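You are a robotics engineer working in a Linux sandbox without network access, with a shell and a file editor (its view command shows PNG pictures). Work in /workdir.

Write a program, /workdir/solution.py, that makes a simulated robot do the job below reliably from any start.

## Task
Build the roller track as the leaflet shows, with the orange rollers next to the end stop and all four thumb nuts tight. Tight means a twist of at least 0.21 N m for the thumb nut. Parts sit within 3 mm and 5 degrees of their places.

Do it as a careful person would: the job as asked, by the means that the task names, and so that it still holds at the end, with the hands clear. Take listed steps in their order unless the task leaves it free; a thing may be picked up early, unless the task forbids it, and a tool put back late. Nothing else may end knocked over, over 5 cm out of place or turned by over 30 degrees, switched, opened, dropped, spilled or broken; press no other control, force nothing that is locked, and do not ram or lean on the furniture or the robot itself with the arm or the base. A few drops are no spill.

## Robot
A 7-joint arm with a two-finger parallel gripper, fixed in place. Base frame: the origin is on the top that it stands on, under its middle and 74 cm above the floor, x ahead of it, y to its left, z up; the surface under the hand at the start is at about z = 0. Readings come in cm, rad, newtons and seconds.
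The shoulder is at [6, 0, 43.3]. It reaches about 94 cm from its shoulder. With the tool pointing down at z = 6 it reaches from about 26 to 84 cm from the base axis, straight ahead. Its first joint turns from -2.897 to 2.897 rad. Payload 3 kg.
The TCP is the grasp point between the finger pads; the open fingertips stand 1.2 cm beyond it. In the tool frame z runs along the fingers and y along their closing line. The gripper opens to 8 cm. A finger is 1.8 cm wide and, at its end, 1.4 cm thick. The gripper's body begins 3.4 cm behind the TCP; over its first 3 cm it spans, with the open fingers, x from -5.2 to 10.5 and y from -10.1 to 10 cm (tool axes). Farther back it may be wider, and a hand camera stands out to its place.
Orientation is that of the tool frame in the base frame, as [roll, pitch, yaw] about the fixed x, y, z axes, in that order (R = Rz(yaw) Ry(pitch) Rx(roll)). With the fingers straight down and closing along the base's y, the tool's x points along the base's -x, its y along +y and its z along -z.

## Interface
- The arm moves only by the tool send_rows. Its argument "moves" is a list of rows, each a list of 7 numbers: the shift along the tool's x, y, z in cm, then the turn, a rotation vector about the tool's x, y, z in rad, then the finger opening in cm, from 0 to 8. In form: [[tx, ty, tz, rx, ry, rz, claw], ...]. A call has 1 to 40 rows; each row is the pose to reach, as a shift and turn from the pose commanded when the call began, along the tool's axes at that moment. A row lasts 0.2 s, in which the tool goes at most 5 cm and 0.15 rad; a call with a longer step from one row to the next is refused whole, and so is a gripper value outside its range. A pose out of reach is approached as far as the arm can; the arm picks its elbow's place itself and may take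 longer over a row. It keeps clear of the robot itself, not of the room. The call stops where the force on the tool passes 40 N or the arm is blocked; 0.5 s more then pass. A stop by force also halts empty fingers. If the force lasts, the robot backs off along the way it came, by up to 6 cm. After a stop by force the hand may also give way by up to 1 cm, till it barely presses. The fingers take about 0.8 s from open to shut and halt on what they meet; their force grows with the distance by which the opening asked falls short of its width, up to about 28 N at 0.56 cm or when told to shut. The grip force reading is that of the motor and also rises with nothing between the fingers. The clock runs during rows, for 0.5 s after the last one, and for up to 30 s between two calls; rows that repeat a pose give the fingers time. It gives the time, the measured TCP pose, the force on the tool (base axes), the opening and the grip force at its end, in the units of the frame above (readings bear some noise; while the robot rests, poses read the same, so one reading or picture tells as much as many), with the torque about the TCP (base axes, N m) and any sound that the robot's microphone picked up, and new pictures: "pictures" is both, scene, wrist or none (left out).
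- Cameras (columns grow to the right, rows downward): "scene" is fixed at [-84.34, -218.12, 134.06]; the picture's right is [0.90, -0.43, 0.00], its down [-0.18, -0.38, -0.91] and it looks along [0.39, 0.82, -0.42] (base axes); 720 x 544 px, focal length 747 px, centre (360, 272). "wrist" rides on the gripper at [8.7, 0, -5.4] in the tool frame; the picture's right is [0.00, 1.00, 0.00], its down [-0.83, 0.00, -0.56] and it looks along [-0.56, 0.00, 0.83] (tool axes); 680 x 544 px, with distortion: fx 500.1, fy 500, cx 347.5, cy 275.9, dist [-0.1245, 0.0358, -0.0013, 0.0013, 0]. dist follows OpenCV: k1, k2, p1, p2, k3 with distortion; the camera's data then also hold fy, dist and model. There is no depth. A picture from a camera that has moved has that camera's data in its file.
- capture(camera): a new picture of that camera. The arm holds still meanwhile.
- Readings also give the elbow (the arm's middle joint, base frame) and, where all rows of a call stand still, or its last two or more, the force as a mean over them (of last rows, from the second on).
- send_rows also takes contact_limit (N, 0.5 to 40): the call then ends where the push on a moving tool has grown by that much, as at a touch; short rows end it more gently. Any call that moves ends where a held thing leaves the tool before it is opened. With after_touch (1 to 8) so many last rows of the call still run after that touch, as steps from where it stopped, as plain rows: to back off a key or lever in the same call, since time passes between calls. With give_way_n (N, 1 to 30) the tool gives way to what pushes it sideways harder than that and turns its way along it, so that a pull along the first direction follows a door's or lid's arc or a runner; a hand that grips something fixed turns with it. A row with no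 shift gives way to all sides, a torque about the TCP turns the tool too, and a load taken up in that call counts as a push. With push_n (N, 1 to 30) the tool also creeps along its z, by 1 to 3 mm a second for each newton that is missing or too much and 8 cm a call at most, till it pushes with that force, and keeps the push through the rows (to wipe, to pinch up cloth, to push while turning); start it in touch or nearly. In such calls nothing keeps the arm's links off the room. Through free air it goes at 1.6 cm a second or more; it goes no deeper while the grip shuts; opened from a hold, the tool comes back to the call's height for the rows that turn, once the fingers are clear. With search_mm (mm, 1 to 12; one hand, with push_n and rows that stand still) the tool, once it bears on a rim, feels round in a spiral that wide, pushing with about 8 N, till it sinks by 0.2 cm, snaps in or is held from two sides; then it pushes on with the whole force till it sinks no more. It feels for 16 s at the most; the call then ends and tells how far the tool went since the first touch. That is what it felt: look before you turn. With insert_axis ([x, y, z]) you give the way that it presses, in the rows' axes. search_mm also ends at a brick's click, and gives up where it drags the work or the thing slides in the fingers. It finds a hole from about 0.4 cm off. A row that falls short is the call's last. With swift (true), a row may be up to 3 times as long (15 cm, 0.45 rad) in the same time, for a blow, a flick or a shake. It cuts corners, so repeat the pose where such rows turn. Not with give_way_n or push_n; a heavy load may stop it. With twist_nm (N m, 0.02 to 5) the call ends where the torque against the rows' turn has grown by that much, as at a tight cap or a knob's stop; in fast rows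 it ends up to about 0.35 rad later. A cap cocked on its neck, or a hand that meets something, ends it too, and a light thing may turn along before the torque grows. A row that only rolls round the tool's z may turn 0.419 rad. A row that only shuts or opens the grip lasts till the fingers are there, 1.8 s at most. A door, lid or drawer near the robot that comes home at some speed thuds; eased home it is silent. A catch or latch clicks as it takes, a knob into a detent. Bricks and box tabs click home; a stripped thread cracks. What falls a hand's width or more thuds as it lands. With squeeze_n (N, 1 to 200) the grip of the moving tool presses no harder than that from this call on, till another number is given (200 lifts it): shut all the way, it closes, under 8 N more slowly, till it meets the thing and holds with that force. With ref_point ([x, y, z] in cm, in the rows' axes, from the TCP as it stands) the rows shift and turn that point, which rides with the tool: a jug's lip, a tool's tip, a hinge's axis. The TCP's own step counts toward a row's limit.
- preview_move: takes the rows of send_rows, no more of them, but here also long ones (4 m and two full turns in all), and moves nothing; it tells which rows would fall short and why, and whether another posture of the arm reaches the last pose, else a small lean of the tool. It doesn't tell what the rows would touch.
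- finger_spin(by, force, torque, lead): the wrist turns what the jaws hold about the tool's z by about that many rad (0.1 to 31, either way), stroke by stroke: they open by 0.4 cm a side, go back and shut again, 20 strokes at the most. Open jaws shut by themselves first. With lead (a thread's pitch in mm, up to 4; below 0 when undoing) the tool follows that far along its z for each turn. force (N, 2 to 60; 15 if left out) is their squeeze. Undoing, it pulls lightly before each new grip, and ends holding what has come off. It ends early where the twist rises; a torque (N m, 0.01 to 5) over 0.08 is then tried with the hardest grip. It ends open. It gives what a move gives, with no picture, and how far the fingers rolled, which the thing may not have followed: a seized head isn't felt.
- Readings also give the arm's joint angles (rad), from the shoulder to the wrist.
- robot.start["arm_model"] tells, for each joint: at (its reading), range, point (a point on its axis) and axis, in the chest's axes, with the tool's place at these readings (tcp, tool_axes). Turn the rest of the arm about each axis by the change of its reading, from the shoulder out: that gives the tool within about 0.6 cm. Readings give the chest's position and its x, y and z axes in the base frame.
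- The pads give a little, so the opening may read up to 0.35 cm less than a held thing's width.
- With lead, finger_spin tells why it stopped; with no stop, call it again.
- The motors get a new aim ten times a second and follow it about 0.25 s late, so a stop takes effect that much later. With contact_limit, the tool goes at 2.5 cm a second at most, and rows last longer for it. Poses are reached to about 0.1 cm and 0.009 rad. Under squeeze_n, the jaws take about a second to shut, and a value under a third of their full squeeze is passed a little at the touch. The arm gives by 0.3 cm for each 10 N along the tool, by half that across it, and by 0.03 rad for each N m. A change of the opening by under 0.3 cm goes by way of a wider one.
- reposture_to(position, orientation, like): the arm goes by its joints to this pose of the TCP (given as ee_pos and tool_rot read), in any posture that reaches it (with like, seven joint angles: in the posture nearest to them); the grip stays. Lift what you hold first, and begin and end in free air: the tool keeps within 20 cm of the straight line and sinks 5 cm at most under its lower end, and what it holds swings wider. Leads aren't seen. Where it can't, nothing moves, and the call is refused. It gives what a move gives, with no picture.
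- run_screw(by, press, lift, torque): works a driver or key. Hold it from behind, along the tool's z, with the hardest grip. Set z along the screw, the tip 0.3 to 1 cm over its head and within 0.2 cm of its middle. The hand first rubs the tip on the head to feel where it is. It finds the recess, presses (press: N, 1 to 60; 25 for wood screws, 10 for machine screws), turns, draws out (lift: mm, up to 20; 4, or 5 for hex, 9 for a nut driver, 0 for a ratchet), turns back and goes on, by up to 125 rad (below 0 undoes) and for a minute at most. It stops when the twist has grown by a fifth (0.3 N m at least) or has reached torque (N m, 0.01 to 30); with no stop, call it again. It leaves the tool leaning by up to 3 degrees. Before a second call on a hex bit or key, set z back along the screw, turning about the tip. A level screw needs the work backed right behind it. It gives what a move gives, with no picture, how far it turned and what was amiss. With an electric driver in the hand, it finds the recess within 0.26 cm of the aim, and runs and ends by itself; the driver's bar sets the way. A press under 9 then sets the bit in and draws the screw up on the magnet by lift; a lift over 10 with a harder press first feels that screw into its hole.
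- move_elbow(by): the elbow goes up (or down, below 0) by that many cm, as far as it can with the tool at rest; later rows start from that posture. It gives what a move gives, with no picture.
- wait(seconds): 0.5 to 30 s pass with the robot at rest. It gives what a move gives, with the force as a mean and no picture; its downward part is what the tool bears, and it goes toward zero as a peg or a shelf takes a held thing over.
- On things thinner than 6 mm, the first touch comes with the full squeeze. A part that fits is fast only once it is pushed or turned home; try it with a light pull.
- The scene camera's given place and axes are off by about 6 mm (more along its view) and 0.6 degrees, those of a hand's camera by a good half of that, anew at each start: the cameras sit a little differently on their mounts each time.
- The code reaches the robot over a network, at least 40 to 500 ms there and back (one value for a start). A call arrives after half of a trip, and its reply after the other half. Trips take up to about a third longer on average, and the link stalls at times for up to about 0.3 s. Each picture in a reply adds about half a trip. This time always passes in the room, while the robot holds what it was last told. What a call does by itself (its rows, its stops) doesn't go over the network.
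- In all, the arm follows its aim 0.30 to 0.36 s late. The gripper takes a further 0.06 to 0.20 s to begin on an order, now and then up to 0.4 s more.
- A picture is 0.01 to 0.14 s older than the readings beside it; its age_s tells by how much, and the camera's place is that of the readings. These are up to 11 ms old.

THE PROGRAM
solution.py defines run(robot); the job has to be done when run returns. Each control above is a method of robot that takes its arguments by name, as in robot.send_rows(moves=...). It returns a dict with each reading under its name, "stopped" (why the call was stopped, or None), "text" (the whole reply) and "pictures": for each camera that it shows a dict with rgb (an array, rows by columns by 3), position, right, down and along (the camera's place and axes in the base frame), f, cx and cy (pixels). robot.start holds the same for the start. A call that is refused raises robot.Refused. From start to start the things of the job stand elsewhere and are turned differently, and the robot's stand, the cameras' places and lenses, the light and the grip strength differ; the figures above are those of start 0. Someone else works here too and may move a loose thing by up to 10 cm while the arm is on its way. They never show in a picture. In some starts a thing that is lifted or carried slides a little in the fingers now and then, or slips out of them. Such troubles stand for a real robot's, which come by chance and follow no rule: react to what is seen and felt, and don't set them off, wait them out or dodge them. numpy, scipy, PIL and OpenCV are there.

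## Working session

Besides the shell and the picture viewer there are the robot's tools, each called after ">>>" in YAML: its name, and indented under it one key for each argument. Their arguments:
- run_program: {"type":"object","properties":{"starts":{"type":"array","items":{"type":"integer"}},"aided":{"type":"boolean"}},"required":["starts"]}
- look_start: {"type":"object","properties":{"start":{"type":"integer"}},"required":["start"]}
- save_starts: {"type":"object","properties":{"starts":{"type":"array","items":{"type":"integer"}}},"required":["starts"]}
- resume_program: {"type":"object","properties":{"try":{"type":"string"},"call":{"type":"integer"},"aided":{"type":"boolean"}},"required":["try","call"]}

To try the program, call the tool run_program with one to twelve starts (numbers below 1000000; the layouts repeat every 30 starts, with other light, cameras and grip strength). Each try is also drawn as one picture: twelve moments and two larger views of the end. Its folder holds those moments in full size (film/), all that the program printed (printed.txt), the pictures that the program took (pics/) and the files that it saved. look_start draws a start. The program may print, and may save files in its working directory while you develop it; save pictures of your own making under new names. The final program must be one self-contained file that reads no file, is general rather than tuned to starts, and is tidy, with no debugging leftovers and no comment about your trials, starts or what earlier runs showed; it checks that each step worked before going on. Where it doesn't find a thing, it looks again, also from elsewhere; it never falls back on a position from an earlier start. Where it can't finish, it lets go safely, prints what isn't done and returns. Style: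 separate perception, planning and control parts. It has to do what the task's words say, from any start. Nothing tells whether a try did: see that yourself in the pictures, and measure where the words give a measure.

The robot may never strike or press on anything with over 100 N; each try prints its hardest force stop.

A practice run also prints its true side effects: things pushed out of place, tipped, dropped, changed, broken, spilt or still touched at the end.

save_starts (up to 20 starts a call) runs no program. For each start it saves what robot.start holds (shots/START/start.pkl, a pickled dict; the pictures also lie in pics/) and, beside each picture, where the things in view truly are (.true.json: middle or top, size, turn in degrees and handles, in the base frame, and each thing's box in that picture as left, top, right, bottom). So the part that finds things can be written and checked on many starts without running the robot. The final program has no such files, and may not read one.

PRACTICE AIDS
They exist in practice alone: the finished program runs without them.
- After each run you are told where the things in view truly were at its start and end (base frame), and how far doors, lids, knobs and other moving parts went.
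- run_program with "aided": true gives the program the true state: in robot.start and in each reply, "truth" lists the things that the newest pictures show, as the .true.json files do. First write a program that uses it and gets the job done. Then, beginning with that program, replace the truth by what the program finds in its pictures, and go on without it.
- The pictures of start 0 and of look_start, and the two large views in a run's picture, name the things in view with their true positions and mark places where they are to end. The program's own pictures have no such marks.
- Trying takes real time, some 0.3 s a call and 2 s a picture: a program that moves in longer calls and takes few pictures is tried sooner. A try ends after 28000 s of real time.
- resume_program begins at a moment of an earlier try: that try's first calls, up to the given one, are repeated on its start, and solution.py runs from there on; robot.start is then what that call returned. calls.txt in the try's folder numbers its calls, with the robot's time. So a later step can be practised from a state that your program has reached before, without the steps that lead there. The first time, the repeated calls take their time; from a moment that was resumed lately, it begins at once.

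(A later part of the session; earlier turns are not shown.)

```bash
cd /workdir; cat src/00_head.py src/10_parts.py
```

```text
"""Builds the roller track shown on the leaflet.

Order of work: seven steel rollers, two orange rollers, the end stop, the two
guide bars, the four thumb nuts.

Lengths are in cm, angles in rad, poses are 4 x 4 matrices. Once the blue frame
is found, all poses are given in track coordinates: the origin is on the table
under the frame's middle, x runs across the track away from the robot, y along
the track and z up.
"""
import copy
import itertools
from contextlib import suppress
from dataclasses import dataclass, field

import cv2
import numpy as np
from scipy import ndimage
from scipy.spatial.transform import Rotation


class Trouble(Exception):
    """A step did not work out."""


# =============================================================================
# Geometry
# =============================================================================

def turn(x=0.0, y=0.0, z=0.0):
    """The pose that turns by this rotation vector."""
    pose = np.eye(4)
    pose[:3, :3] = cv2.Rodrigues(np.array([x, y, z], float))[0]
    return pose


def shift(x=0.0, y=0.0, z=0.0):
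    pose = np.eye(4)
    pose[:3, 3] = x, y, z
    return pose


def nudge(step):
    """The pose of six numbers: a shift, then a rotation vector."""
    return shift(*step[:3]) @ turn(*step[3:])


def inverse(pose):
    result = np.eye(4)
    result[:3, :3] = pose[:3, :3].T
    result[:3, 3] = -pose[:3, :3].T @ pose[:3, 3]
    return result


def apply(pose, points):
    return np.asarray(points, float) @ pose[:3, :3].T + pose[:3, 3]


def step_between(first, second):
    """Shift and rotation vector from one pose to another, in the first one's axes."""
    relative = inverse(first) @ second
    return np.r_[relative[:3, 3], Rotation.from_matrix(relative[:3, :3]).as_rotvec()]


def is_small(step, length, angle):
    return np.linalg.norm(step[:3]) < length and np.linalg.norm(step[3:]) < angle


def distance(first, second):
    return float(np.linalg.norm(first[:3, 3] - second[:3, 3]))


def heading(pose):
    """Direction of a pose's x axis, seen from above."""
    return float(np.arctan2(pose[1, 0], pose[0, 0]))


def level(x, y, z, yaw=0.0):
    return shift(x, y, z) @ turn(z=yaw)


def pointing_down(x, y, z, yaw):
    """Tool pose with the fingers down and the camera on the side given by yaw."""
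    return level(x, y, z, yaw) @ turn(x=np.pi)


def raised(pose, height):
    return shift(z=height) @ pose


def straight_path(first, second, stride=1.5, swing=0.08):
    """Poses along the straight way between two poses, the last one included."""
    step = step_between(first, second)
    count = int(np.ceil(max(np.linalg.norm(step[:3]) / stride, np.linalg.norm(step[3:]) / swing, 1)))
    return [first @ nudge(step * k / count) for k in range(1, count + 1)]


def box(centre, size, rounding=0.0):
    """A box as (pose, half sizes of its core, radius of its rounding)."""
    return shift(*centre), np.array(size, float) / 2 - rounding, rounding


def span(xs, ys, zs, rounding=0.0):
    """A box given by its extent along each axis."""
    extents = np.array([xs, ys, zs], float)
    return box(extents.mean(1), np.abs(extents[:, 1] - extents[:, 0]), rounding)


def placed(pose, boxes):
    return [(pose @ own, half, rounding) for own, half, rounding in boxes]


def corners(solid):
    pose, half, rounding = solid
    return apply(pose, np.array(list(itertools.product((-1, 1), repeat=3))) * (half + rounding))


# =============================================================================
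# The parts: their sizes, their outlines and the room they take
# =============================================================================

CUES = ("blue", "yellow", "red", "orange", "seam", "steel", "black", "light", "any")

RAIL_LENGTH, RAIL_INNER, RAIL_OUTER, RAIL_TOP = 47.0, 7.2, 9.8, 5.0
NOTCHES = 4.6 * np.arange(-4, 5)
ROLLER_SEAT = 4.25
SLOT, SLOT_FLOOR = 21.7, 2.0
STUD_ACROSS, STUD_ALONG, STUD_TOP = 8.7, 16.1, 7.8
ROLLER_RADIUS, ROLLER_BODY, ROLLER_CAPS, ROLLER_LENGTH = 1.4, 13.2, 13.96, 16.6
CAP_RADIUS = 1.35
STOP_SIZE = (16.6, 0.6, 7.5)
BAR_SIZE = (40.0, 2.2, 1.8)
NUT_RADIUS, NUT_COLLAR, NUT_HEIGHT, NUT_HEAD, THREAD_PITCH = 1.4, 0.8, 1.6, 1.1, 0.1
LEAFLET_WIDTH, LEAFLET_HEIGHT, LEAFLET_RUN, LEAFLET_DEPTH = 42.0, 26.5, 15.3, 19.6

UP = np.array([0.0, 0.0, 1.0])
NOTHING = np.zeros(3)


def edge(start, end, outward, faces, cue, spacing):
    """Samples along an edge; they show where just one of the two faces is in sight.

    Each sample is a row: point, tangent, outward direction, the faces' normals, cue, rounding.
    """
    length = np.linalg.norm(end - start)
    count = max(1, round(length / spacing))
    return [[*(start + (end - start) * (k + 0.5) / count), *((end - start) / length),
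             *outward, *faces[0], *faces[1], CUES.index(cue), 0.0] for k in range(count)]


def polygon_sides(points, height):
    """Start, end and outward normal of each side of a counter-clockwise polygon."""
    points = np.c_[points, np.full(len(points), height)]
    for start, end in zip(points, np.roll(points, -1, 0)):
        normal = np.cross(end - start, UP)
        yield start, end, normal / np.linalg.norm(normal)


def prism_outline(points, low, high, cue, spacing, bottom=True):
    sides = list(polygon_sides(points, low))
    rise, rows = UP * (high - low), []
    for (start, end, normal), (_, _, before) in zip(sides, sides[-1:] + sides):
        rows += edge(start + rise, end + rise, normal + UP, (normal, UP), cue, spacing)
        rows += edge(start, start + rise, normal + before, (normal, before), cue, spacing / 2)
        if bottom:
            rows += edge(start, end, normal - UP, (normal, -UP), cue, spacing)
    return np.array(rows)


def rim_outline(points, height, cue, spacing, hole=False):
    """The border of an upward face, or of a hole in it."""
    return np.array([row for start, end, normal in polygon_sides(points, height)
                     for row in edge(start, end, -normal if hole else normal, (UP, NOTHING), cue, spacing)])


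def moved_outline(pose, outline):
    result = outline.copy()
    result[:, :15] = (outline[:, :15].reshape(-1, 3) @ pose[:3, :3].T).reshape(-1, 15)
    result[:, :3] += pose[:3, 3]
    return result


def circle(radius, count=24, x=0.0):
    angles = 2 * np.pi * np.arange(count) / count
    return np.c_[x + radius * np.cos(angles), radius * np.sin(angles)]


def rectangle(length, width):
    return np.array([[1, -1], [1, 1], [-1, 1], [-1, -1]]) * [length / 2, width / 2]


def box_outline(solid, cue, spacing):
    pose, half, rounding = solid
    outline = prism_outline(rectangle(*(2 * half[:2])), -half[2], half[2], cue, spacing)
    outline[:, 16] = rounding
    return moved_outline(pose, outline)


@dataclass(frozen=True, eq=False)
class Kind:
    """A kind of part, as it lies: its origin is its middle, and the fingers take it across its width, along y."""
    name: str
    outline: np.ndarray
    solids: list
    width: float = 0.0
    height: float = 0.0
    symmetry: int = 2
    fallen_from: "Kind" = None

    @property
    def upright(self):
        return self.fallen_from or self

    def fallen(self, attitude, width, height, symmetry):
        """This kind as it lies when it has fallen over."""
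        return Kind(self.name, moved_outline(attitude, self.outline), placed(attitude, self.solids), width, height, symmetry, self)

    def from_close_by(self, origin=np.eye(4)):
        """This kind with its own axes at the given pose, and with any contrast taken for a grey edge."""
        outline = moved_outline(origin, self.outline)
        outline[outline[:, 15] >= CUES.index("steel"), 15] = CUES.index("any")
        return Kind(self.name, outline, placed(origin, self.solids))


@dataclass(eq=False)
class Thing:
    kind: Kind
    pose: np.ndarray
    support: float = 1.0

    @property
    def solids(self):
        return placed(self.pose, self.kind.solids)

    @property
    def place(self):
        return self.pose[:3, 3]

    def meets(self, other):
        """Whether the middle of this thing lies in the other one, so that both cannot be real."""
        local = apply(inverse(other.pose), self.place)
        return bool((np.abs(local) < np.abs(other.kind.outline[:, :3]).max(0) + 0.4 * min(self.kind.width, self.kind.height)).all())


def frame_kind():
    def rails(top):
        return [span((side * RAIL_INNER, side * RAIL_OUTER), (-RAIL_LENGTH / 2, RAIL_LENGTH / 2), (0, top))
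                for side in (-1, 1)]

    bevel = 0.08
    ties = [span((-RAIL_INNER, RAIL_INNER), (side * 16, side * 19), (0, 0.55)) for side in (-1, 1)]
    outline = np.vstack([box_outline(solid, "blue", 0.7) for solid in rails(RAIL_TOP - bevel) + ties])
    return Kind("frame", outline, rails(RAIL_TOP) + ties)


def roller_kind(name, cue):
    """Each half of a roller shows the flanks of its body, a black cap, and the seam between them."""
    sides = list(polygon_sides(circle(ROLLER_RADIUS, 36), 0.0))
    body = UP * ROLLER_BODY / 2
    rows = list(prism_outline(circle(CAP_RADIUS, 36), ROLLER_BODY / 2, ROLLER_CAPS / 2, "black", 0.2, bottom=False))
    for (start, end, normal), (_, _, before) in zip(sides, sides[-1:] + sides):
        rows += edge(start, start + 0.95 * body, normal + before, (normal, before), cue, 0.5)
        rows += edge(start + body, end + body, -UP, (normal, NOTHING), "seam", 0.25)
    outline = [moved_outline(turn(y=side * np.pi / 2), np.array(rows)) for side in (-1, 1)]
    # The solid is a little slim, as a finger may brush a roller in its cradle.
    solids = [box(NOTHING, (ROLLER_CAPS + 1.2, 2.4, 2 * ROLLER_RADIUS), 1.15), box(NOTHING, (ROLLER_LENGTH, 0.8, 0.8), 0.3)]
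    return Kind(name, np.vstack(outline), solids, 2 * ROLLER_RADIUS, 2 * ROLLER_RADIUS)


def bar_kind():
    solid = box(NOTHING, BAR_SIZE, 0.07)
    holes = [rim_outline(circle(0.42, 20, side * STUD_ALONG), BAR_SIZE[2] / 2, "light", 1.0, hole=True)
             for side in (-1, 1)]
    return Kind("guide bar", np.vstack([box_outline(solid, "yellow", 0.4), *holes]), [solid], *BAR_SIZE[1:])


def nut_kind():
    """The outline is that of a skin drawn over the head and the narrow collar under it."""
    top, neck = NUT_HEIGHT / 2, NUT_HEIGHT / 2 - NUT_HEAD
    head = circle(NUT_RADIUS - 0.03)
    outline = [prism_outline(head, neck, top, "black", 0.4, bottom=False),
               rim_outline(circle(0.35, 16), top, "light", 1.0, hole=True)]
    for (start, end, normal), collar in zip(polygon_sides(head, neck), polygon_sides(circle(NUT_COLLAR), -top)):
        slope = (normal * (neck + top) - UP * (NUT_RADIUS - NUT_COLLAR)) / np.hypot(neck + top, NUT_RADIUS - NUT_COLLAR)
        outline += [edge(start, end, normal + slope, (normal, slope), "black", 0.4),
                    edge(*collar[:2], slope - UP, (slope, -UP), "black", 0.4)]
    solid = box(NOTHING, (2 * NUT_RADIUS, 2 * NUT_RADIUS, NUT_HEIGHT), 0.7)
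    return Kind("thumb nut", np.vstack(outline), [solid], 2 * NUT_RADIUS - 0.1, NUT_HEIGHT, 12)


def leaflet_kind():
    """The leaflet's origin is the middle of its front foot; its face leans back along x.

    Its two sides make the outline, as the foot lies in the frame's shadow.
    """
    slant = np.hypot(LEAFLET_HEIGHT, LEAFLET_RUN)
    face = shift(LEAFLET_RUN / 2, 0, LEAFLET_HEIGHT / 2) @ turn(y=-np.arctan2(LEAFLET_HEIGHT, LEAFLET_RUN))
    border = rim_outline(rectangle(0.9 * slant, LEAFLET_WIDTH), 0.0, "steel", 0.5)
    outline = moved_outline(face, border[np.abs(border[:, 7]) > 0.5])
    solids = [*placed(face, [span((-slant / 2, slant / 2), (-LEAFLET_WIDTH / 2, LEAFLET_WIDTH / 2), (-4, 0))]),
              span((LEAFLET_RUN, LEAFLET_DEPTH), (-LEAFLET_WIDTH / 2, LEAFLET_WIDTH / 2), (0, LEAFLET_HEIGHT - 2))]
    return Kind("leaflet", outline, solids)


FRAME, BAR, NUT, LEAFLET = frame_kind(), bar_kind(), nut_kind(), leaflet_kind()
STEEL_ROLLER, ORANGE_ROLLER = roller_kind("steel roller", "steel"), roller_kind("orange roller", "orange")
STOP = Kind("end stop", box_outline(box(NOTHING, STOP_SIZE, 0.14), "red", 0.25), [box(NOTHING, STOP_SIZE)], *STOP_SIZE[1:])
ROLLERS = (STEEL_ROLLER, ORANGE_ROLLER)
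PARTS = (*ROLLERS, STOP, BAR, NUT)

NUT_ON_EDGE = NUT.fallen(turn(y=np.pi / 2), NUT.width, NUT.width, 1)
NUT_ON_HEAD = NUT.fallen(turn(y=np.pi), NUT.width, NUT.height, 2)
FLAT_STOP = STOP.fallen(turn(x=np.pi / 2), STOP.height, STOP.width, 2)
UPENDED_STOP = STOP.fallen(turn(y=np.pi / 2), STOP.width, STOP_SIZE[0], 2)

STUDS = [box((x, y, (RAIL_TOP + STUD_TOP) / 2), (0.6, 0.6, STUD_TOP - RAIL_TOP), 0.25)
         for x in (-STUD_ACROSS, STUD_ACROSS) for y in (-STUD_ALONG, STUD_ALONG)]

# What a roller and the stop are delivered in, relative to the table under their middle.
CRADLE = [span((-8.6, 8.6), (-2.2, 2.2), (0, 0.5)), *[span((side * 7.2, side * 8.6), (-2.2, 2.2), (0, 2.9)) for side in (-1, 1)]]
HOLDER = [span((-5.7, 5.7), (-1.8, 1.8), (0, 3.0))]

# The robot's own shape: the stand in base axes, the hand in tool axes.
STAND = [span((-30, 14.7), (-13, 21.6), (7, 10)), box((0, 0, 0), (22, 22, 28), 10.0),
         span((-15, 15.8), (-11, 11), (10, 50), 8.0)]
PALM = [span((-2.0, 2.0), (-10.15, 10.15), (-3.4, -12.6)), span((-2.5, 2.5), (-10.15, 10.15), (-4.2, -12.6)),
        span((-3.2, 3.2), (-10.15, 10.15), (-6.0, -12.6)), span((-5.2, 0), (-2.6, 2.6), (-4.4, -9.0)),
        span((3, 10.6), (-2.0, 2.0), (-5.0, -10.5)), span((-6.0, 6.0), (-6.0, 6.0), (-9, -29), 4.0)]
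FINGERTIP = 1.2


def fingers(opening):
    return [solid for side in (-1, 1) for solid in (
        span((-0.9, 0.9), (side * opening / 2, side * (opening / 2 + 1.4)), (-0.7, FINGERTIP), 0.1),
        span((-1.0, 1.0), (side * (opening / 2 + 0.3), side * (opening / 2 + 1.9)), (-1.6, -0.7), 0.4),
        span((-1.05, 1.05), (side * opening / 2, side * (opening / 2 + 2.7)), (-3.4, -1.5), 0.4))]


def hand(opening):
    return PALM + fingers(opening)
```

```bash
cd /workdir; cat src/20_view.py src/25_find.py
```

```text
# =============================================================================
# Perception: pictures and the fitting of outlines to them
# =============================================================================

FINEST_GRAIN = 26  # pixels to the cm


def camera_pose(picture):
    pose = shift(*picture["position"])
    axes = np.array([picture["right"], picture["down"], picture["along"]]).T
    pose[:3, :3] = Rotation.from_matrix(axes).as_matrix()
    return pose


def sample(image, pixels):
    pixels = np.clip(pixels, -1e4, 1e4).astype(np.float32)
    return cv2.remap(image, pixels[..., 0], pixels[..., 1], cv2.INTER_LINEAR, borderMode=cv2.BORDER_REPLICATE)


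def hidden(eye, points, solids, margin=0.0):
    """Which points lie behind one of the boxes, as seen from the eye."""
    result = np.zeros(points.shape[:-1], bool)
    for pose, half, rounding in solids:
        size = half + 0.7 * rounding + margin
        start = (eye - pose[:3, 3]) @ pose[:3, :3]
        rays = (points - eye) @ pose[:3, :3] + 1e-9
        first, second = (-size - start) / rays, (size - start) / rays
        enter, leave = np.minimum(first, second).max(-1), np.maximum(first, second).min(-1)
        result |= (enter < leave) & (enter < 1) & (leave > 0)
    return result


@dataclass
class Calibration:
    """Where the robot stands, and how its hand camera is off in place and colour."""
    base: np.ndarray = field(default_factory=lambda: np.eye(4))
    camera: np.ndarray = field(default_factory=lambda: np.eye(4))
    tool_offset: np.ndarray = field(default_factory=lambda: np.zeros(3))
    cast: np.ndarray = field(default_factory=lambda: np.zeros(2))


class View:
    """A picture of the hand camera, with the reading of the tool that goes with it."""

    def __init__(self, picture, reading, opening, calibration):
        self.rgb = cv2.GaussianBlur(picture["rgb"].astype(np.float32), (0, 0), 0.7)
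        self.told, self.reading, self.opening = camera_pose(picture), reading, opening
        self.calibration = calibration
        self.focal = np.array([picture["f"], picture.get("fy", picture["f"])])
        self.centre = np.array([picture["cx"], picture["cy"]])
        self.distortion = np.array(picture.get("dist", np.zeros(5)))
        self._cues = {}

    @property
    def pose(self):
        return self.calibration.base @ self.told @ self.calibration.camera

    @property
    def tool(self):
        return self.calibration.base @ shift(*self.calibration.tool_offset) @ self.reading

    @property
    def eye(self):
        return self.pose[:3, 3]

    def suited_to(self, place, grain=FINEST_GRAIN):
        """This view, made coarser if the place is so near that edges would look blunt."""
        factor = np.linalg.norm(place - self.eye) * grain / self.focal[0]
        if factor > 0.8:
            return self
        view = copy.copy(self)
        view.rgb = cv2.resize(self.rgb, None, fx=factor, fy=factor, interpolation=cv2.INTER_AREA)
        view.focal, view.centre, view._cues = self.focal * factor, (self.centre + 0.5) * factor - 0.5, {}
        return view

    def project(self, points, pose=None):
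        """Pixels of points; those far out of sight land far outside the picture."""
        local = apply(inverse(self.pose if pose is None else pose), points)
        x, y = np.moveaxis(local[..., :2] / np.maximum(local[..., 2:], 1e-3), -1, 0)
        k1, k2, p1, p2, k3 = self.distortion
        square = np.minimum(x * x + y * y, 1.5)
        gain = 1 + square * (k1 + square * (k2 + square * k3))
        x, y = (x * gain + 2 * p1 * x * y + p2 * (square + 2 * x * x),
                y * gain + 2 * p2 * x * y + p1 * (square + 2 * y * y))
        return np.stack([x, y], -1) * self.focal + self.centre

    def shows(self, points, blockers=(), border=4):
        pixels = self.project(points)
        inside = ((pixels > border) & (pixels < np.array(self.rgb.shape[1::-1]) - 1 - border)).all(-1)
        inside[inside] = ~hidden(self.eye, points[inside], [*placed(self.tool, fingers(self.opening)), *blockers], 0.12)
        return inside

    def covers(self, thing, blockers):
        """The share of a thing that is in sight."""
        return self.shows(apply(thing.pose, thing.kind.outline[::7, :3]), blockers).mean()

    def chroma(self):
        """The logarithms of red over green and of green over blue."""
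        logs = np.log(cv2.GaussianBlur(self.rgb, (0, 0), 0.8) + 2)
        return logs[..., :2] - logs[..., 1:]

    def cue(self, name):
        """A picture that is high where things have this colour; 0.3 is a clear contrast."""
        key = (name, *self.calibration.cast)
        if key not in self._cues:
            self._cues = dict(list(self._cues.items())[-3:])
            rg, gb = np.moveaxis(self.chroma() - self.calibration.cast.astype(np.float32), -1, 0)
            light = np.log(self.rgb.max(-1) + 2)
            tint = np.minimum(np.abs(rg + gb + 0.2), 0.8)
            self._cues[key] = {
                "blue": lambda: np.clip(-rg - gb, 0.0, 0.7),
                "yellow": lambda: np.clip(gb - np.abs(rg), 0.0, 0.9),
                "red": lambda: np.clip(rg - np.abs(gb), 0.1, 1.0),
                "orange": lambda: np.clip(np.minimum(rg, gb), 0.2, 0.7) * 2,
                "steel": lambda: light - 0.6 * tint,
                "black": lambda: -light - 0.8 * tint,
                "seam": lambda: -light,
                "light": lambda: light,
                "grey": lambda: -tint,
                "warm": lambda: rg + gb,
                "any": lambda: 0.7 * np.log(self.rgb + 6),
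            }[name]()
        return self._cues[key]

    def edges(self, outline, pose, reach, blockers):
        """Looks across a part's outline for the edges that belong to it.

        Returns the samples that are in sight, their normals in the picture,
        the pixels found, and whether there was an edge.
        """
        rows = moved_outline(pose, outline)
        sight = self.eye - rows[:, :3]
        sight /= np.linalg.norm(sight, axis=1, keepdims=True)
        facing = [np.sum(rows[:, k:k + 3] * sight, 1) for k in (9, 12)]
        keep = np.where(rows[:, 12:15].any(1), (facing[0] > 0) != (facing[1] > 0), facing[0] > 0.2)
        bulges = np.cross(rows[:, 3:6], sight)
        bulges *= np.sign(np.sum(bulges * rows[:, 6:9], 1, keepdims=True)) / (np.linalg.norm(bulges, axis=1, keepdims=True) + 1e-9)
        rows[:, :3] += rows[:, 16:] * bulges
        keep[keep] = self.shows(rows[keep, :3] + 0.4 * sight[keep], blockers)
        rows = rows[keep]
        if not len(rows):
            return rows, np.zeros((0, 2)), np.zeros((0, 2)), np.zeros(0, bool)
        pixels = self.project(rows[:, :3])
        normals = (self.project(rows[:, :3] + 0.01 * rows[:, 3:6]) - pixels)[:, ::-1] * [1, -1]
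        normals *= np.sign(np.sum(normals * (self.project(rows[:, :3] + 0.01 * rows[:, 6:9]) - pixels), 1))[:, None]
        normals /= np.linalg.norm(normals, axis=1, keepdims=True) + 1e-12
        lines = pixels[:, None] + np.arange(-reach - 3, reach + 4)[:, None] * normals[:, None]
        offsets = np.arange(-reach, reach + 1)
        drops = np.zeros((len(rows), len(offsets)))
        for index in np.unique(rows[:, 15]):
            chosen = rows[:, 15] == index
            profiles = sample(self.cue(CUES[int(index)]), lines[chosen])
            drop = ndimage.correlate1d(profiles, np.array([1, 1, 1, 0, -1, -1, -1]) / 3, axis=1)[:, 3:-3]
            drops[chosen] = drop if drop.ndim == 2 else np.linalg.norm(drop, axis=2)
        best = np.argmax(drops * (1 - 0.4 * np.abs(offsets) / reach), 1)
        found = drops[np.arange(len(best)), best] > 0.13
        pixels = pixels + offsets[best, None] * normals
        return moved_outline(inverse(pose), rows), normals, pixels + self._half_way(pixels, normals)[:, None] * normals, found

    def _half_way(self, pixels, normals):
        """How far along the normals the colour is half way between inside and outside."""
        colours = sample(self.rgb, pixels[:, None] + np.arange(-3, 4)[:, None] * normals[:, None])
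        contrast = colours[:, :1] - colours[:, -1:]
        shares = np.sum((colours - colours[:, -1:]) * contrast, 2) / (np.sum(contrast ** 2, 2) + 1e-6)
        return np.clip(shares, 0, 1).sum(1) - 3.5


def fit(kind, pose, views, leeway, reach=12, blockers=(), camera_leeway=None):
    """Fits a part's outline to the views, starting from a rough pose.

    leeway tells how far the pose may be off along and about the part's own axes;
    with camera_leeway the camera's place on its mount is corrected as well.
    The result's support is the share of the outline that lies on an edge; each of its colours counts alike.
    """
    scales = np.r_[leeway, np.zeros(6) if camera_leeway is None else camera_leeway]
    free = np.flatnonzero(scales)
    calibration, values = views[0].calibration, np.zeros(12)
    mount = calibration.camera

    def misses(trial):
        part, camera = pose @ nudge(trial[:6]), mount @ nudge(trial[6:])
        return np.concatenate([
            np.sum((view.project(apply(part, rows[:, :3]), calibration.base @ view.told @ camera) - pixels) * normals, 1)
            for view, (rows, normals, pixels, _) in zip(views, matches)])

    for window in (reach, reach, (reach + 3) // 2, (reach + 8) // 4, 3, 3):
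        matches = [view.edges(kind.outline, pose @ nudge(values[:6]), window, blockers) for view in views]
        found = np.concatenate([match[3] for match in matches])
        if found.sum() < 8:
            return Thing(kind, pose, 0.0)
        errors = misses(values)
        slopes = np.array([(misses(values + 1e-4 * np.eye(12)[k]) - errors) / 1e-4 for k in free]).T * scales[free]
        step = np.zeros(len(free))
        for tolerance in np.geomspace(window, max(0.6, window / 6), 5):
            weights = found / (1 + ((errors + slopes @ step) / tolerance) ** 2) ** 2 / 2
            step = -np.linalg.solve(slopes.T @ (slopes * weights[:, None]) + np.eye(len(free)),
                                    slopes.T @ (weights * errors) + values[free] / scales[free])
        values[free] += step * scales[free]
        calibration.camera = mount @ nudge(values[6:])
    hits = found & (np.abs(misses(values)) < 1.8)
    cues = np.concatenate([match[0][:, 15] for match in matches])
    groups = [hits[cues == cue] for cue in np.unique(cues)]
    support = np.average([group.mean() for group in groups], weights=[min(len(group), 15) for group in groups])
    return Thing(kind, pose @ nudge(values[:6]), float(support))


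def best_fit(kind, pose, steps, views, leeway, reach, blockers):
    """The best of the fits that start from a rough pose, and from a few steps away from it."""
    rough = Thing(kind, pose, 0.0)
    views = [view for view in views if view.covers(rough, blockers) > 0.08]
    best = fit(kind, pose, views, leeway, reach, blockers) if views else rough
    for step in steps:
        if views and best.support < 0.83:
            other = fit(kind, pose @ nudge(step), views, leeway, reach, blockers)
            best = other if other.support > best.support + 0.04 else best
    return best


def either_way(axis, amount):
    return [side * amount * np.eye(6)[axis] for side in (-1, 1)]


class Plan:
    """The views of a level surface, merged into a map."""

    def __init__(self, views, xs, ys, height, cell=0.3, blockers=()):
        self.origin, self.cell, self.height = np.array([xs[0], ys[0]]), cell, height
        x, y = np.meshgrid(np.arange(*xs, cell), np.arange(*ys, cell))
        points = np.dstack([x, y, np.full_like(x, height)])
        self.layers = []
        for view in views:
            steepness = (view.eye[2] - height) / np.linalg.norm(view.eye - points, axis=2)
            self.layers.append((view, view.project(points), view.shows(points, blockers) * steepness ** 10))
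        self.seen = sum(weight for _, _, weight in self.layers) > 0

    def image(self, cue):
        total = sum(sample(view.cue(cue), pixels) * weight for view, pixels, weight in self.layers)
        return (total / (sum(weight for _, _, weight in self.layers) + 1e-12)).astype(np.float32)

    def search(self, cue, shape, radius, yaws, contrast, count):
        """Level poses where a shape stands out from what lies round it, the clearest first.

        shape(x, y) gives a mask of the part and masks of its surroundings.
        """
        image, seen = self.image(cue), self.seen.astype(np.float32)
        steps = np.arange(-int(radius / self.cell), int(radius / self.cell) + 1) * self.cell
        x, y = np.meshgrid(steps, steps)
        best, best_yaw = np.full(image.shape, -1.0), np.zeros(image.shape)
        for yaw in yaws:
            means, shares = [], []
            for mask in shape(x * np.cos(yaw) + y * np.sin(yaw), y * np.cos(yaw) - x * np.sin(yaw)):
                kernel = (mask / mask.sum()).astype(np.float32)
                shares.append(cv2.filter2D(seen, -1, kernel, borderType=cv2.BORDER_CONSTANT))
                means.append(cv2.filter2D(image, -1, kernel, borderType=cv2.BORDER_CONSTANT) / (shares[-1] + 1e-4))
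            around = np.where(np.array(shares[1:]) > 0.2, means[1:], means[0])
            score = (means[0] - (around.max(0) + around.mean(0)) / 2) * np.clip(shares[0] * 2 - 0.6, 0, 1)
            best_yaw[score > best] = yaw
            best = np.maximum(best, score)
        peaks = np.argwhere((best == ndimage.maximum_filter(best, int(2.0 / self.cell) | 1)) & (best > contrast))
        peaks = sorted(peaks, key=lambda peak: -best[tuple(peak)])[:count]
        return [level(*(self.origin + peak[::-1] * self.cell), self.height, best_yaw[tuple(peak)]) for peak in peaks]


# =============================================================================
# Perception: finding the frame and the parts
# =============================================================================

FRAME_CHROMA = np.array([-0.36, -0.34])
CAMERA_LEEWAY = (0.4, 0.4, 0.4, 0.008, 0.008, 0.008)
TABLE_X, TABLE_Y = (-46.0, 22.0), (-58.0, 64.0)


def frame_shape(x, y):
    x, y = np.abs(x), np.abs(y)
    rails = (x > RAIL_INNER) & (x < RAIL_OUTER) & (y < RAIL_LENGTH / 2)
    return [rails | ((x < 7) & (y > 16) & (y < 19)), ((x < 5.5) & (y < 14)) | ((x > 11.5) & (x < 13) & (y < 24)),
            (x > 6) & (x < 11) & (y > 24.5) & (y < 27)]


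def strip_shape(length, width, flanks, ends):
    """A strip, the two bands beside it and the two patches past its ends."""
    def shape(x, y):
        beside = [(np.abs(x) < length / 2) & (side * y > flanks[0]) & (side * y < flanks[1]) for side in (-1, 1)]
        beyond = [(np.abs(y) < width / 2) & (side * x > ends[0]) & (side * x < ends[1]) for side in (-1, 1)]
        return [(np.abs(x) < length / 2) & (np.abs(y) < width / 2), *beside, *beyond]
    return shape


def nut_shape(x, y):
    radius = np.hypot(x, y)
    ring = (radius > 1.9) & (radius < 2.5)
    return [radius < 1.1, *[ring & (way > 1.3) for way in (x, -x, y, -y)]]


def half_turn(step):
    return np.radians(np.arange(-90, 90, step))


def spot_frame(views):
    """The rough pose of the frame in the views' coordinates, or None."""
    plan = Plan(views, (-10, 85), (-75, 75), 3.0, cell=0.5)
    for pose in plan.search("blue", frame_shape, 29, half_turn(3), 0.15, 3):
        yaw = heading(pose) + (np.pi if pose[:2, 0] @ pose[:2, 3] < 0 else 0.0)
        frame = fit(FRAME, level(*pose[:2, 3], 0.0, yaw), views, (1, 1, 0, 0, 0, 0.05), 16)
        if frame.support > 0.25:
            return frame.pose
    return None


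def calibrate(views):
    """Moves the origin onto the frame, and corrects the camera's mount and colours by it."""
    calibration = views[0].calibration
    tops = np.array([[side * 9.2, y, RAIL_TOP] for side in (-1, 1) for y in np.linspace(-14, 14, 15)])
    chromas = [sample(view.chroma(), view.project(tops)[None])[0, view.shows(tops)] for view in views]
    calibration.cast = np.median(np.vstack(chromas), 0) - FRAME_CHROMA
    frame = Thing(FRAME, np.eye(4))
    for reach in (24, 5):
        frame = fit(FRAME, frame.pose, views, (1, 1, 0.1, 0, 0, 0.02), reach, camera_leeway=CAMERA_LEEWAY)
    calibration.base = inverse(frame.pose) @ calibration.base

    # The camera's reported place is the tool's reading plus the mount plus a small fixed offset.
    slopes = np.vstack([np.hstack([view.reading[:3, :3], np.eye(3)]) for view in views] + [0.3 * np.eye(6)[3:]])
    gaps = np.concatenate([view.told[:3, 3] - view.reading[:3, 3] for view in views] + [NOTHING])
    calibration.tool_offset = np.linalg.lstsq(slopes, gaps, rcond=None)[0][3:]
    return frame.support


def slot_end(views):
    """The end of the frame (-1 or 1 along y) that has the deep slot for the stop."""
    def darkness(end):
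        across = [[side * 7.8, end * (SLOT + step), RAIL_TOP] for side in (-1, 1) for step in (-1.0, 0.0, 1.0)]
        points = np.array(across).reshape(2, 3, 3)
        lights = np.vstack([sample(view.cue("light"), view.project(points))[view.shows(points).all(1)] for view in views])
        return np.mean(lights @ [0.5, -1.0, 0.5]) if len(lights) else 0.0
    return max((-1, 1), key=darkness)


def distinct(things):
    """The best supported things, without those found twice; in doubt, a part stands upright."""
    result = []
    for thing in sorted(things, key=lambda thing: 0.05 * bool(thing.kind.fallen_from) - thing.support):
        if all(np.linalg.norm(thing.place - other.place) > 0.8 * max(thing.kind.width, 2.2) for other in result):
            result.append(thing)
    return result


@dataclass(frozen=True)
class Looks:
    """How a kind of part is searched for, and what support a fit needs: of a new part, and of a known one."""
    cues: tuple
    shape: callable
    radius: float
    yaws: np.ndarray
    usual_height: float
    leeway: tuple
    steps: list
    reach: int
    support: tuple


def roller_looks(cue):
    return Looks((cue,), strip_shape(12, 1.4, (1.7, 2.4), (7.3, 8)), 8.2, half_turn(3), 2.35,
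                 (0.5, 0.5, 0.08, 0, 0, 0.05), either_way(0, 0.4) + either_way(5, 0.06), 8, (0.52, 0.5))


LOOKS = {
    STEEL_ROLLER: roller_looks("steel"),
    ORANGE_ROLLER: roller_looks("orange"),
    STOP: Looks(("red",), strip_shape(15, 1.0, (4.5, 5.5), (10, 12)), 13, half_turn(4), 4.33,
                (1, 1, 0.04, 0.03, 0.004, 0.1), either_way(1, 1.0), 20, (0.65, 0.55)),
    BAR: Looks(("yellow",), strip_shape(39, 1.6, (1.9, 2.8), (20.7, 22.5)), 23, half_turn(2), 0.85,
               (1, 1, 0.05, 0, 0, 0.1), either_way(0, 1.2), 14, (0.68, 0.6)),
    # A nut is darker than the table or, where it lies in deep shadow, at least greyer.
    NUT: Looks(("black", "grey"), nut_shape, 2.6, np.zeros(1), 0.75, (0.5, 0.5, 0.05, 0, 0, 0), [], 8, (0.7, 0.55)),
    NUT_ON_HEAD: Looks(("black", "grey"), nut_shape, 2.6, np.zeros(1), 0.75, (0.5, 0.5, 0.05, 0, 0, 0), [], 8, (0.7, 0.55)),
    NUT_ON_EDGE: Looks(("black", "grey"), strip_shape(1.0, 2.4, (1.9, 2.5), (1.6, 2.2)), 2.6, half_turn(15), 1.3,
                       (0.5, 0.5, 0.05, 0, 0, 0.3), [np.pi * np.eye(6)[5]], 8, (0.7, 0.55)),
    FLAT_STOP: Looks(("red",), strip_shape(15, 6, (4.5, 5.5), (9.2, 10.5)), 12, half_turn(4), 0.25,
                     (1, 1, 0.05, 0, 0, 0.1), either_way(1, 1.0), 14, (0.65, 0.55)),
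    UPENDED_STOP: Looks(("red",), strip_shape(6, 1.0, (4.5, 5.5), (6, 8)), 10, half_turn(6), 8.88,
                        (1, 1, 0.04, 0.02, 0.004, 0.1), either_way(1, 1.0), 20, (0.65, 0.55)),
}
ASKEW = np.array([0, 0, 1.0, 0, 0.1, 0])


def is_orange(thing, views):
    points = apply(thing.pose, [[x, 0, 0] for x in np.linspace(-5, 5, 11)])
    shades = np.concatenate([sample(view.cue("orange"), view.project(points)[None])[0, view.shows(points)]
                             for view in views])
    return len(shades) > 0 and np.median(shades) > 0.9


def refit(thing, views, blockers, known=True, extra_leeway=0.0):
    """The thing as the views show it near its known pose, or None if it is not there."""
    kind, looks = thing.kind, LOOKS[thing.kind]
    views = [view.suited_to(thing.place) for view in views]
    found = best_fit(kind.from_close_by() if known else kind, thing.pose, looks.steps, views,
                     np.add(looks.leeway, extra_leeway), looks.reach, blockers)
    found.kind = kind
    if found.support < looks.support[known] or (kind in ROLLERS and is_orange(found, views) != (kind is ORANGE_ROLLER)):
        return None
    return found


def find(kind, views, blockers, askew=False):
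    """The parts of a kind that lie as they usually do or, if askew, at any height that two views agree on."""
    looks, found = LOOKS[kind], []
    for height in np.arange(kind.height / 2, 8.0, 1.6) if askew else [looks.usual_height]:
        plan = Plan(views, TABLE_X, TABLE_Y, height + 0.3 * kind.height / 2, 0.4 if looks.radius > 9 else 0.25, blockers)
        for cue in looks.cues:
            for spot in plan.search(cue, looks.shape, looks.radius, looks.yaws, 0.15, int(6 + 50 / looks.radius)):
                rough = Thing(kind, level(*spot[:2, 3], height, heading(spot)))
                found.append(refit(rough, views, blockers, False, ASKEW * askew))
    return [thing for thing in found if thing and sum(view.covers(thing, blockers) > 0.3 for view in views) > askew]


def find_held(kind, held, view, blockers):
    """A part's pose in the tool's axes, where it may have slid or tipped between the pads; or None."""
    shape, focus = kind.from_close_by(held), apply(view.tool, [4, 0, 0])
    coarse, fine = view.suited_to(focus), view.suited_to(focus, 55)
    slides = itertools.product((0, -0.6, 0.6), np.arange(-0.5, min(kind.height / 2, 4) + 0.6, 0.5),
                               (0, -0.08, 0.08, -0.18, 0.18), (0, -0.04, 0.04))
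    best, best_score = None, 0.62
    for x, z, pitch, twist in sorted(slides, key=lambda slide: np.abs(slide) @ (2, 1, 8, 50)):
        if kind.upright is NUT and (x or pitch or twist):
            continue
        leeway = (0.08, 0.05, 0.3, 0, 0, 0) if kind.upright is NUT else (0.3, 0.03, 0.3, abs(twist), 0.05, 0.003 + abs(twist))
        rough = fit(shape, view.tool @ shift(x, 0, z) @ turn(0, pitch, twist), [coarse], leeway, 10, blockers)
        if rough.support > 0.6:
            found = fit(shape, rough.pose, [fine], leeway, 5, blockers)
            score = found.support - 0.04 * np.abs(step_between(view.tool, found.pose)) @ (1, 1, 1, 8, 8, 8)
            if score > best_score:
                best, best_score = inverse(view.tool) @ found.pose @ held, score
        if best_score > 0.78:
            break
    return best


def find_leaflet(views, blockers):
    """Tries places behind the frame for one where the white sheet ends at both of its sides."""
    probes = np.array([[share * LEAFLET_RUN, side * (LEAFLET_WIDTH / 2 + step), share * LEAFLET_HEIGHT]
                       for step in (-1.0, 1.0) for side in (-1, 1) for share in np.linspace(0.1, 0.9, 7)])
    poses = np.array([level(x, y, 0.0, yaw) for x in np.arange(RAIL_OUTER - 0.5, 26, 1.2)
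                      for y in np.arange(-25, 25, 0.7) for yaw in np.radians(np.arange(-12, 13, 4))])
    points = np.einsum("nab,kb->nka", poses[:, :3, :3], probes) + poses[:, None, :3, 3]
    scores = np.zeros(len(poses))
    for view in views:
        inner, outer = np.split(sample(view.cue("steel"), view.project(points)), 2, axis=1)
        scores += np.sum(np.clip(inner - outer, -0.3, 0.4) * np.logical_and(*np.split(view.shows(points), 2, axis=1)), 1)
    leaflet = best_fit(LEAFLET, poses[scores.argmax()], either_way(5, 0.05), views, (1.5, 1.0, 0.0, 0.0, 0.0, 0.08), 16, blockers)
    return leaflet if leaflet.support > 0.6 else None


def table_ends(views):
    """How far the table's colour is seen to go on at both ends of the track."""
    plan = Plan(views, (-22, 6), (-80, 80), 0.0, cell=0.5)
    warmth = plan.image("warm")
    along = plan.origin[1] + plan.cell * np.arange(len(warmth))
    usual = np.median(warmth[plan.seen & (np.abs(along) < 45)[:, None]])
    table = np.mean(plan.seen & (np.abs(warmth - usual) < 0.35), 1) > 0.2
    return [side * np.min(side * along[~table & (side * along > 48)], initial=80) for side in (-1, 1)]
```

```bash
cd /workdir; cat src/28_bench.py src/50_arm.py src/55_scout.py
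```

```text
# =============================================================================
# What is known of the bench
# =============================================================================

DELIVERED_IN = {STEEL_ROLLER: CRADLE, ORANGE_ROLLER: CRADLE, STOP: HOLDER}


def in_frame(place):
    return abs(place[0]) < RAIL_OUTER and abs(place[1]) < RAIL_LENGTH / 2 + 1.5


@dataclass(frozen=True, eq=False)
class Seat:
    """A place for a part: where it ends, and from what height above that it is guided."""
    name: str
    kind: Kind
    pose: np.ndarray
    entry: float
    built_in: bool = True

    def holds(self, pose):
        """Whether a part of the right kind with this pose sits level on the seat."""
        if not self.built_in:
            return pose[2, 3] < self.pose[2, 3] + 0.6
        step = inverse(self.pose) @ pose
        square = np.linalg.norm(step[2 if self.kind is NUT else 1:3, 0]) < 0.04
        return bool(square and np.linalg.norm(step[:3, 3]) < 0.35)

    def has_caught(self, thing):
        """Whether a loose part already sits on the seat or, being a nut, anywhere on its stud."""
        rise = np.clip(thing.place[2] - self.pose[2, 3], 0, self.entry) if self.kind is NUT else 0.0
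        return thing.kind is self.kind and self.holds(raised(thing.pose, -rise))


def seats_in_order(stop_end):
    """The seats in the leaflet's order; stop_end is the end of the frame with the slot."""
    kinds = [STEEL_ROLLER] * 7 + [ORANGE_ROLLER] * 2
    rails = (("far", STUD_ACROSS), ("near", -STUD_ACROSS))
    bar_top = RAIL_TOP + BAR.height
    return [
        *[Seat(f"{kind.name} in notch {number}", kind, level(0, stop_end * along, ROLLER_SEAT), 2.1)
          for number, (kind, along) in enumerate(zip(kinds, NOTCHES), 1)],
        Seat("end stop in its slot", STOP, level(0, stop_end * SLOT, SLOT_FLOOR + STOP.height / 2), RAIL_TOP - SLOT_FLOOR),
        *[Seat(f"guide bar on the {rail} rail", BAR, level(x, 0, RAIL_TOP + BAR.height / 2, np.pi / 2), STUD_TOP - RAIL_TOP)
          for rail, x in rails],
        *[Seat(f"thumb nut on the {side} {rail} stud", NUT, level(x, y, bar_top + NUT_HEIGHT / 2), STUD_TOP - bar_top)
          for rail, x in rails for side, y in (("left", STUD_ALONG), ("right", -STUD_ALONG))]]


@dataclass
class Bench:
    """What is known to stand where."""
    calibration: Calibration
    surveyed: bool = False
    ends: tuple = (-90.0, 90.0)
    leaflet: Thing = None
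    leaflet_pushed: bool = False
    delivered: dict = field(default_factory=dict)
    fixtures: list = field(default_factory=list)
    loose: list = field(default_factory=list)
    seats: list = field(default_factory=list)
    built: dict = field(default_factory=dict)
    out_of_reach: list = field(default_factory=list)

    def add(self, thing):
        """Notes a loose part; one that stands as it was delivered has a holder under it."""
        self.loose.append(thing)
        if thing.kind in DELIVERED_IN and abs(thing.place[2] - LOOKS[thing.kind].usual_height) < 0.3:
            self.fixtures += placed(level(*thing.place[:2], 0.0, heading(thing.pose)), DELIVERED_IN[thing.kind])
            self.delivered.setdefault(thing.kind, thing)

    def open_seats(self):
        return [seat for seat in self.seats if seat not in self.built]

    def missing(self, kind):
        """How many parts of a kind are still needed and have not been found."""
        return sum(seat.kind is kind for seat in self.open_seats()) - len(self.of_kind(kind))

    def of_kind(self, kind):
        return [thing for thing in self.loose if thing.kind.upright is kind]

    def parts(self, without=None):
        things = [*self.loose, *self.built.values(), self.leaflet]
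        return [solid for thing in things if thing not in (None, without) for solid in thing.solids]

    def blockers(self, without=None):
        """What may hide a part from the camera."""
        return placed(self.calibration.base, STAND[:1]) + FRAME.solids[:2] + self.parts(without)

    def _beyond(self, end):
        """The room past an end of the table. Behind the stop's holder, the wrist may reach out a little, high up."""
        if STOP not in self.delivered or self.delivered[STOP].place[1] * end < 0:
            return [span((-90, 90), (end, 3 * end), (0, 120))]
        return [span((-90, 90), (end, 3 * end), (0, 12)), span((-3, 90), (end, 3 * end), (0, 120)),
                span((-90, 90), (1.2 * end, 3 * end), (0, 120))]

    def obstacles(self, without=None):
        """What the arm must keep clear of. Before the survey, that is all the room above the table."""
        around = placed(self.calibration.base, STAND) + [solid for end in self.ends for solid in self._beyond(end)]
        if not self.surveyed:
            return around + [span((-150, 150), (-150, 150), (0, LEAFLET_HEIGHT))]
        table = [span((-150, 150), (-150, 150), (-10, -0.05)), span((33, 90), (-150, 150), (0, 120))]
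        return around + table + FRAME.solids + STUDS + self.fixtures + self.parts(without)




# =============================================================================
# Control: moving the arm
# =============================================================================

class Slipped(Trouble):
    """The held part has left the fingers."""


class OutOfReach(Trouble):
    def __init__(self, pose):
        super().__init__("the arm does not reach a pose")
        self.pose = pose


def pose_of(reply):
    pose = shift(*reply["ee_pos"])
    pose[:3, :3] = Rotation.from_euler("xyz", reply["tool_rot"]).as_matrix()
    return pose


def eased_path(first, second, stride, swing):
    """Poses along a straight way that begins and ends at half speed."""
    step = step_between(first, second)
    count = int(np.ceil(max(np.linalg.norm(step[:3]) / stride, np.linalg.norm(step[3:]) / swing, 1)))
    return [first @ nudge(step * min(k + 0.5, count) / count) for k in range(count + 1)]


class Arm:
    """The robot's controls in track coordinates. Every call checks that a held part is still there."""
    MOST_ROWS = 40

    def __init__(self, robot, calibration):
        self.robot, self.calibration, self.state = robot, calibration, robot.start
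        self.mount = inverse(pose_of(self.state)) @ camera_pose(self.state["pictures"]["wrist"])
        self.kinematics = Kinematics(robot.start)
        self.opening, self.load = 8.0, None
        self._command = pose_of(self.state)

    @property
    def base(self):
        return self.calibration.base @ shift(*self.calibration.tool_offset)

    @property
    def pose(self):
        return self.base @ pose_of(self.state)

    @property
    def aim(self):
        """The pose that the robot's rows count from: what it was last told, corrected by the readings."""
        return self.base @ self._command

    @property
    def joints(self):
        return np.array(self.state["joint angles"])

    @property
    def gap(self):
        return self.state["finger_gap"]

    @property
    def twist(self):
        """The torque with which the tool turns something about its own z axis."""
        return -float(np.dot(self.state["torque"], pose_of(self.state)[:3, 2]))

    def _call(self, control, aim, **arguments):
        """Runs a control that should end at the aim, and tells whether it was stopped."""
        try:
            self.state = control(**arguments)
        except self.robot.Refused as refusal:
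            raise OutOfReach(aim) from refusal
        stopped = bool(self.state["stopped"])
        lag = step_between(aim, self.pose)
        followed = not stopped and "push_n" not in arguments and is_small(lag, 0.3, 0.03)
        self._command = inverse(self.base) @ aim @ nudge(lag * (0.5 if followed else 1.0))
        if self.load and (self.gap < 0.6 * self.load.width - 0.1 or "left the tool" in self.state["text"]):
            kind, self.load = self.load, None
            raise Slipped(f"the {kind.name} slipped out of the fingers")
        return stopped

    def _send(self, steps, **options):
        rows = [[*map(float, step), float(self.opening)] for step in steps]
        return self._call(self.robot.send_rows, self.aim @ nudge(steps[-1]), moves=rows, **options)

    def through(self, poses, **options):
        """Moves through poses that lie a row apart, and tells whether that was stopped."""
        for first in range(0, len(poses), self.MOST_ROWS):
            if self._send([step_between(self.aim, pose) for pose in poses[first:first + self.MOST_ROWS]], **options):
                return True
        return False

    def move(self, goal):
        """Goes straight to a pose through free air."""
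        if is_small(step_between(self.aim, goal), 0.02, 0.002):
            return
        pace = 0.7 if self.load else 1.0
        stopped = self.through(eased_path(self.aim, goal, 3.5 * pace, 0.13 * pace))
        if stopped or not is_small(step_between(self.pose, goal), 0.8, 0.05):
            raise OutOfReach(goal)

    def swing(self, goal, posture, splits=3):
        """Goes by the joints to a posture; where the robot finds no way there, in two halves."""
        told = inverse(self.base) @ goal
        try:
            stopped = self._call(self.robot.reposture_to, goal, position=told[:3, 3].tolist(), like=posture.tolist(),
                                 orientation=Rotation.from_matrix(told[:3, :3]).as_euler("xyz").tolist())
        except OutOfReach:
            if not splits:
                raise
            middle = (self.joints + posture) / 2
            self.swing(self.kinematics.forward(middle[None])[0][0], middle, splits - 1)
            self.swing(goal, posture, splits - 1)
        else:
            if stopped:
                raise OutOfReach(goal)

    def travel(self, route, opening=None):
        """Takes a route; an empty hand ends with the given opening, and is no wider on the way."""
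        if not self.load:
            self.open_to(min(opening, self.opening))
        for leg in route.legs:
            if leg.posture is None:
                self.move(leg.pose)
            else:
                self.swing(leg.pose, leg.posture)
        if not self.load:
            self.open_to(opening)

    def settle(self, goal):
        """Goes to a pose, and takes out what the readings show of an error."""
        self.move(goal)
        for _ in range(3):
            if is_small(step_between(self.pose, goal), 0.09, 0.006):
                return
            self.through([goal])
        if not is_small(step_between(self.pose, goal), 0.3, 0.025):
            raise OutOfReach(goal)

    def retreat(self, length):
        """Draws the tool back along its own axis, as far as that goes."""
        if length > 0:
            self.through(eased_path(self.aim, self.aim @ shift(z=-length), 2.0, 0.1))

    def creep(self, poses, limit):
        """Goes slowly through some poses, and tells whether a touch ended that."""
        return self.through(poses, contact_limit=limit)

    def press(self, force):
        """Goes down in small steps until the tool bears with this force, and tells whether it does."""
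        for _ in range(8):
            if self.state["force"][2] > force:
                return True
            self.through([raised(self.aim, -0.1)])
        return False

    def rub(self, corners, push, stride):
        """Moves through some corners while the tool keeps pushing along its z axis."""
        return self.through(along(self.aim, corners, stride), push_n=push)

    def feel_for_hole(self):
        return self._send([np.zeros(6)] * 5, push_n=8.0, search_mm=4.0)

    def roll(self, angle, pace=0.32, lead=0.0, **options):
        """Turns about the tool's z axis, going forward by the lead for each whole turn."""
        angles = np.linspace(0, angle, int(np.ceil(abs(angle) / pace)) + 1)[1:]
        return self._send([np.array([0, 0, lead * share / (2 * np.pi), 0, 0, share]) for share in angles], **options)

    def rest(self):
        self._call(self.robot.wait, self.aim, seconds=0.5)

    def open_to(self, opening):
        self.load = None
        for _ in range(2):
            if abs(opening - self.opening) > 0.01 or abs(opening - self.gap) > 0.3:
                self.opening = opening
                self._send([np.zeros(6)])

    def grip(self, kind, squeeze=200.0):
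        """Shuts the fingers, and tells whether they hold something as wide as this kind of part."""
        self.opening = 0.0
        self._send([np.zeros(6)] * 2, squeeze_n=squeeze)
        self.load = kind if -0.4 < self.gap - kind.width < 0.3 else None
        return self.load is not None

    def look(self):
        picture = self.robot.capture(camera="wrist")["pictures"]["wrist"]
        return View(picture, pose_of(self.state), self.gap, self.calibration)


# =============================================================================
# Control: getting about and looking round
# =============================================================================

OVERVIEW = [(-6, -42), (-6, -21), (-6, 0), (-6, 21), (-6, 42), (-22, 42)]
CLOSER_VIEW = [*[(2, y) for y in range(-45, 50, 15)], *[(-17, y) for y in range(45, -50, -15)],
               (-32, -40), (-32, 35), (-32, 52), (-12, 56)]


class Scout:
    """Takes the camera round, and keeps the bench up to date with what it shows."""

    def __init__(self, arm, bench):
        self.arm, self.bench = arm, bench

    def planner(self):
        arm = self.arm
        arm.kinematics.base = arm.base
        return Planner(arm.kinematics, self.bench, arm.joints, arm.aim)

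    def travel(self, plan, opening=None):
        """Takes the route that plan(planner) gives, or a new one where the arm falls short; tells whether it arrived."""
        for _ in range(4):
            route = plan(self.planner())
            if route is None:
                break
            try:
                self.arm.travel(route, opening)
                return True
            except OutOfReach as trouble:
                self.bench.out_of_reach.append(trouble.pose)
        return False

    def go(self, goal, opening, then=()):
        """Brings the empty hand to a pose, and tells whether it arrived."""
        return self.travel(lambda planner: planner.route(goal, hand(opening), then), opening)

    def look_from(self, poses):
        """A list with the view from the first of the poses that can be reached; else an empty one."""
        return [self.arm.look()] if any(self.go(pose, 8.0) for pose in poses) else []

    def look_at(self, places, range_):
        return [view for place in places
                for view in self.look_from(viewpoints(np.r_[place, 0][:3], range_, self.arm.mount, self.arm.base))]

    def survey(self):
        """Finds the frame, and then everything round it."""
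        self._find_frame()
        views = self.look_at(OVERVIEW, 46)
        frame = fit(FRAME, np.eye(4), views, (1, 1, 0, 0, 0, 0.03), 14)
        self.bench.calibration.base = inverse(frame.pose) @ self.bench.calibration.base
        self.bench.ends = table_ends(views)
        self.find_leaflet()
        self.bench.surveyed = True
        for end, yaw in itertools.product((1, -1), np.pi * np.array([0.5, 1.0, 1.5, 0.0])):
            views += self.look_from([pointing_down(0, end * 17.5, 14, yaw)])
        if calibrate(views) < 0.5:
            raise Trouble("the frame does not look as it should")
        self.bench.seats = seats_in_order(slot_end(views))
        self.find_leaflet()
        for kind in PARTS:
            self._note([kind], views)
        self.search()

    def _find_frame(self):
        self.arm.retreat(42 - self.arm.aim[2, 3])
        views = []
        for place in ((38, 0), (32, -28), (32, 28), (52, 0), (10, -42), (10, 42)):
            views += self.look_at([place], 60)
            frame = spot_frame(views) if views else None
            if frame is not None:
                self.bench.calibration.base = inverse(frame)
                self.bench.out_of_reach.clear()
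                return
        raise Trouble("the blue frame is nowhere to be seen")

    def find_leaflet(self):
        views = []
        for y, range_, slant in ((0, 42, 0.2), (0, 52, 0.35), (-12, 42, 0.2), (12, 42, 0.2)):
            pose = aimed(pointing_down(0, 0, 0, np.pi) @ turn(y=slant), np.array([14, y, 8]), range_, self.arm.mount)
            views += self.look_from([pose])
            leaflet = find_leaflet(views, FRAME.solids) if views else None
            if leaflet:
                self.bench.leaflet = leaflet
                return
        raise Trouble("the leaflet is nowhere to be seen")

    def _note(self, kinds, views, askew=False):
        """Adds the missing parts that the views show; the kinds are the ways in which one sort of part may lie."""
        bench = self.bench
        missing = bench.missing(kinds[0].upright)
        if views and missing:
            known = [*bench.loose, *bench.built.values()]
            found = distinct([thing for kind in kinds for thing in find(kind, views, bench.blockers(), askew)])
            for thing in [thing for thing in found if not any(map(thing.meets, known))][:missing]:
                bench.add(thing)

    def search(self, near=None):
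        """Looks for the missing parts: first round a place, then all over the table."""
        rounds = [(OVERVIEW, 50), (CLOSER_VIEW, 33)]
        if near is not None:
            rounds = [([near[:2] + step for step in ((0, 0), (0, -9), (0, 9))], 38), *rounds]
        for places, range_ in rounds:
            if any(map(self.bench.missing, PARTS)):
                views = self.look_at(places, range_)
                for askew, part in itertools.product((False, True), PARTS):
                    self._note([kind for kind in LOOKS if kind.upright is part], views, askew)

    def look_again(self, thing):
        """Corrects a part's pose by a new picture, and tells whether it was there."""
        found = refit(thing, [self.arm.look()], self.bench.blockers(thing))
        if found:
            thing.pose = found.pose
        return found is not None

    def look_at_held(self, kind, held):
        """A part's pose in the tool's axes, as a new picture shows it; or None."""
        for _ in range(2):
            found = find_held(kind, held, self.arm.look(), self.bench.blockers())
            if found is not None:
                return found
            self.arm.rest()
        return None

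    def confirms(self, seat, views):
        """Whether the part on a seat is seen to sit as it should, in these views or else from elsewhere."""
        thing = self.bench.built[seat]
        for range_ in (None, 26, 34):
            views = self.look_at([thing.place], range_) if range_ else views
            found = refit(thing, views, self.bench.blockers(thing), extra_leeway=ASKEW / 2)
            if found and seat.holds(found.pose):
                return True
        return False

    def inspect(self):
        """Looks over what has been built, and returns the seats whose parts do not sit as they should."""
        views = self.look_at([(0, y, RAIL_TOP) for y in (-15, 0, 15)], 30) if self.bench.built else []
        return [seat for seat in self.bench.built if not self.confirms(seat, views)]
```

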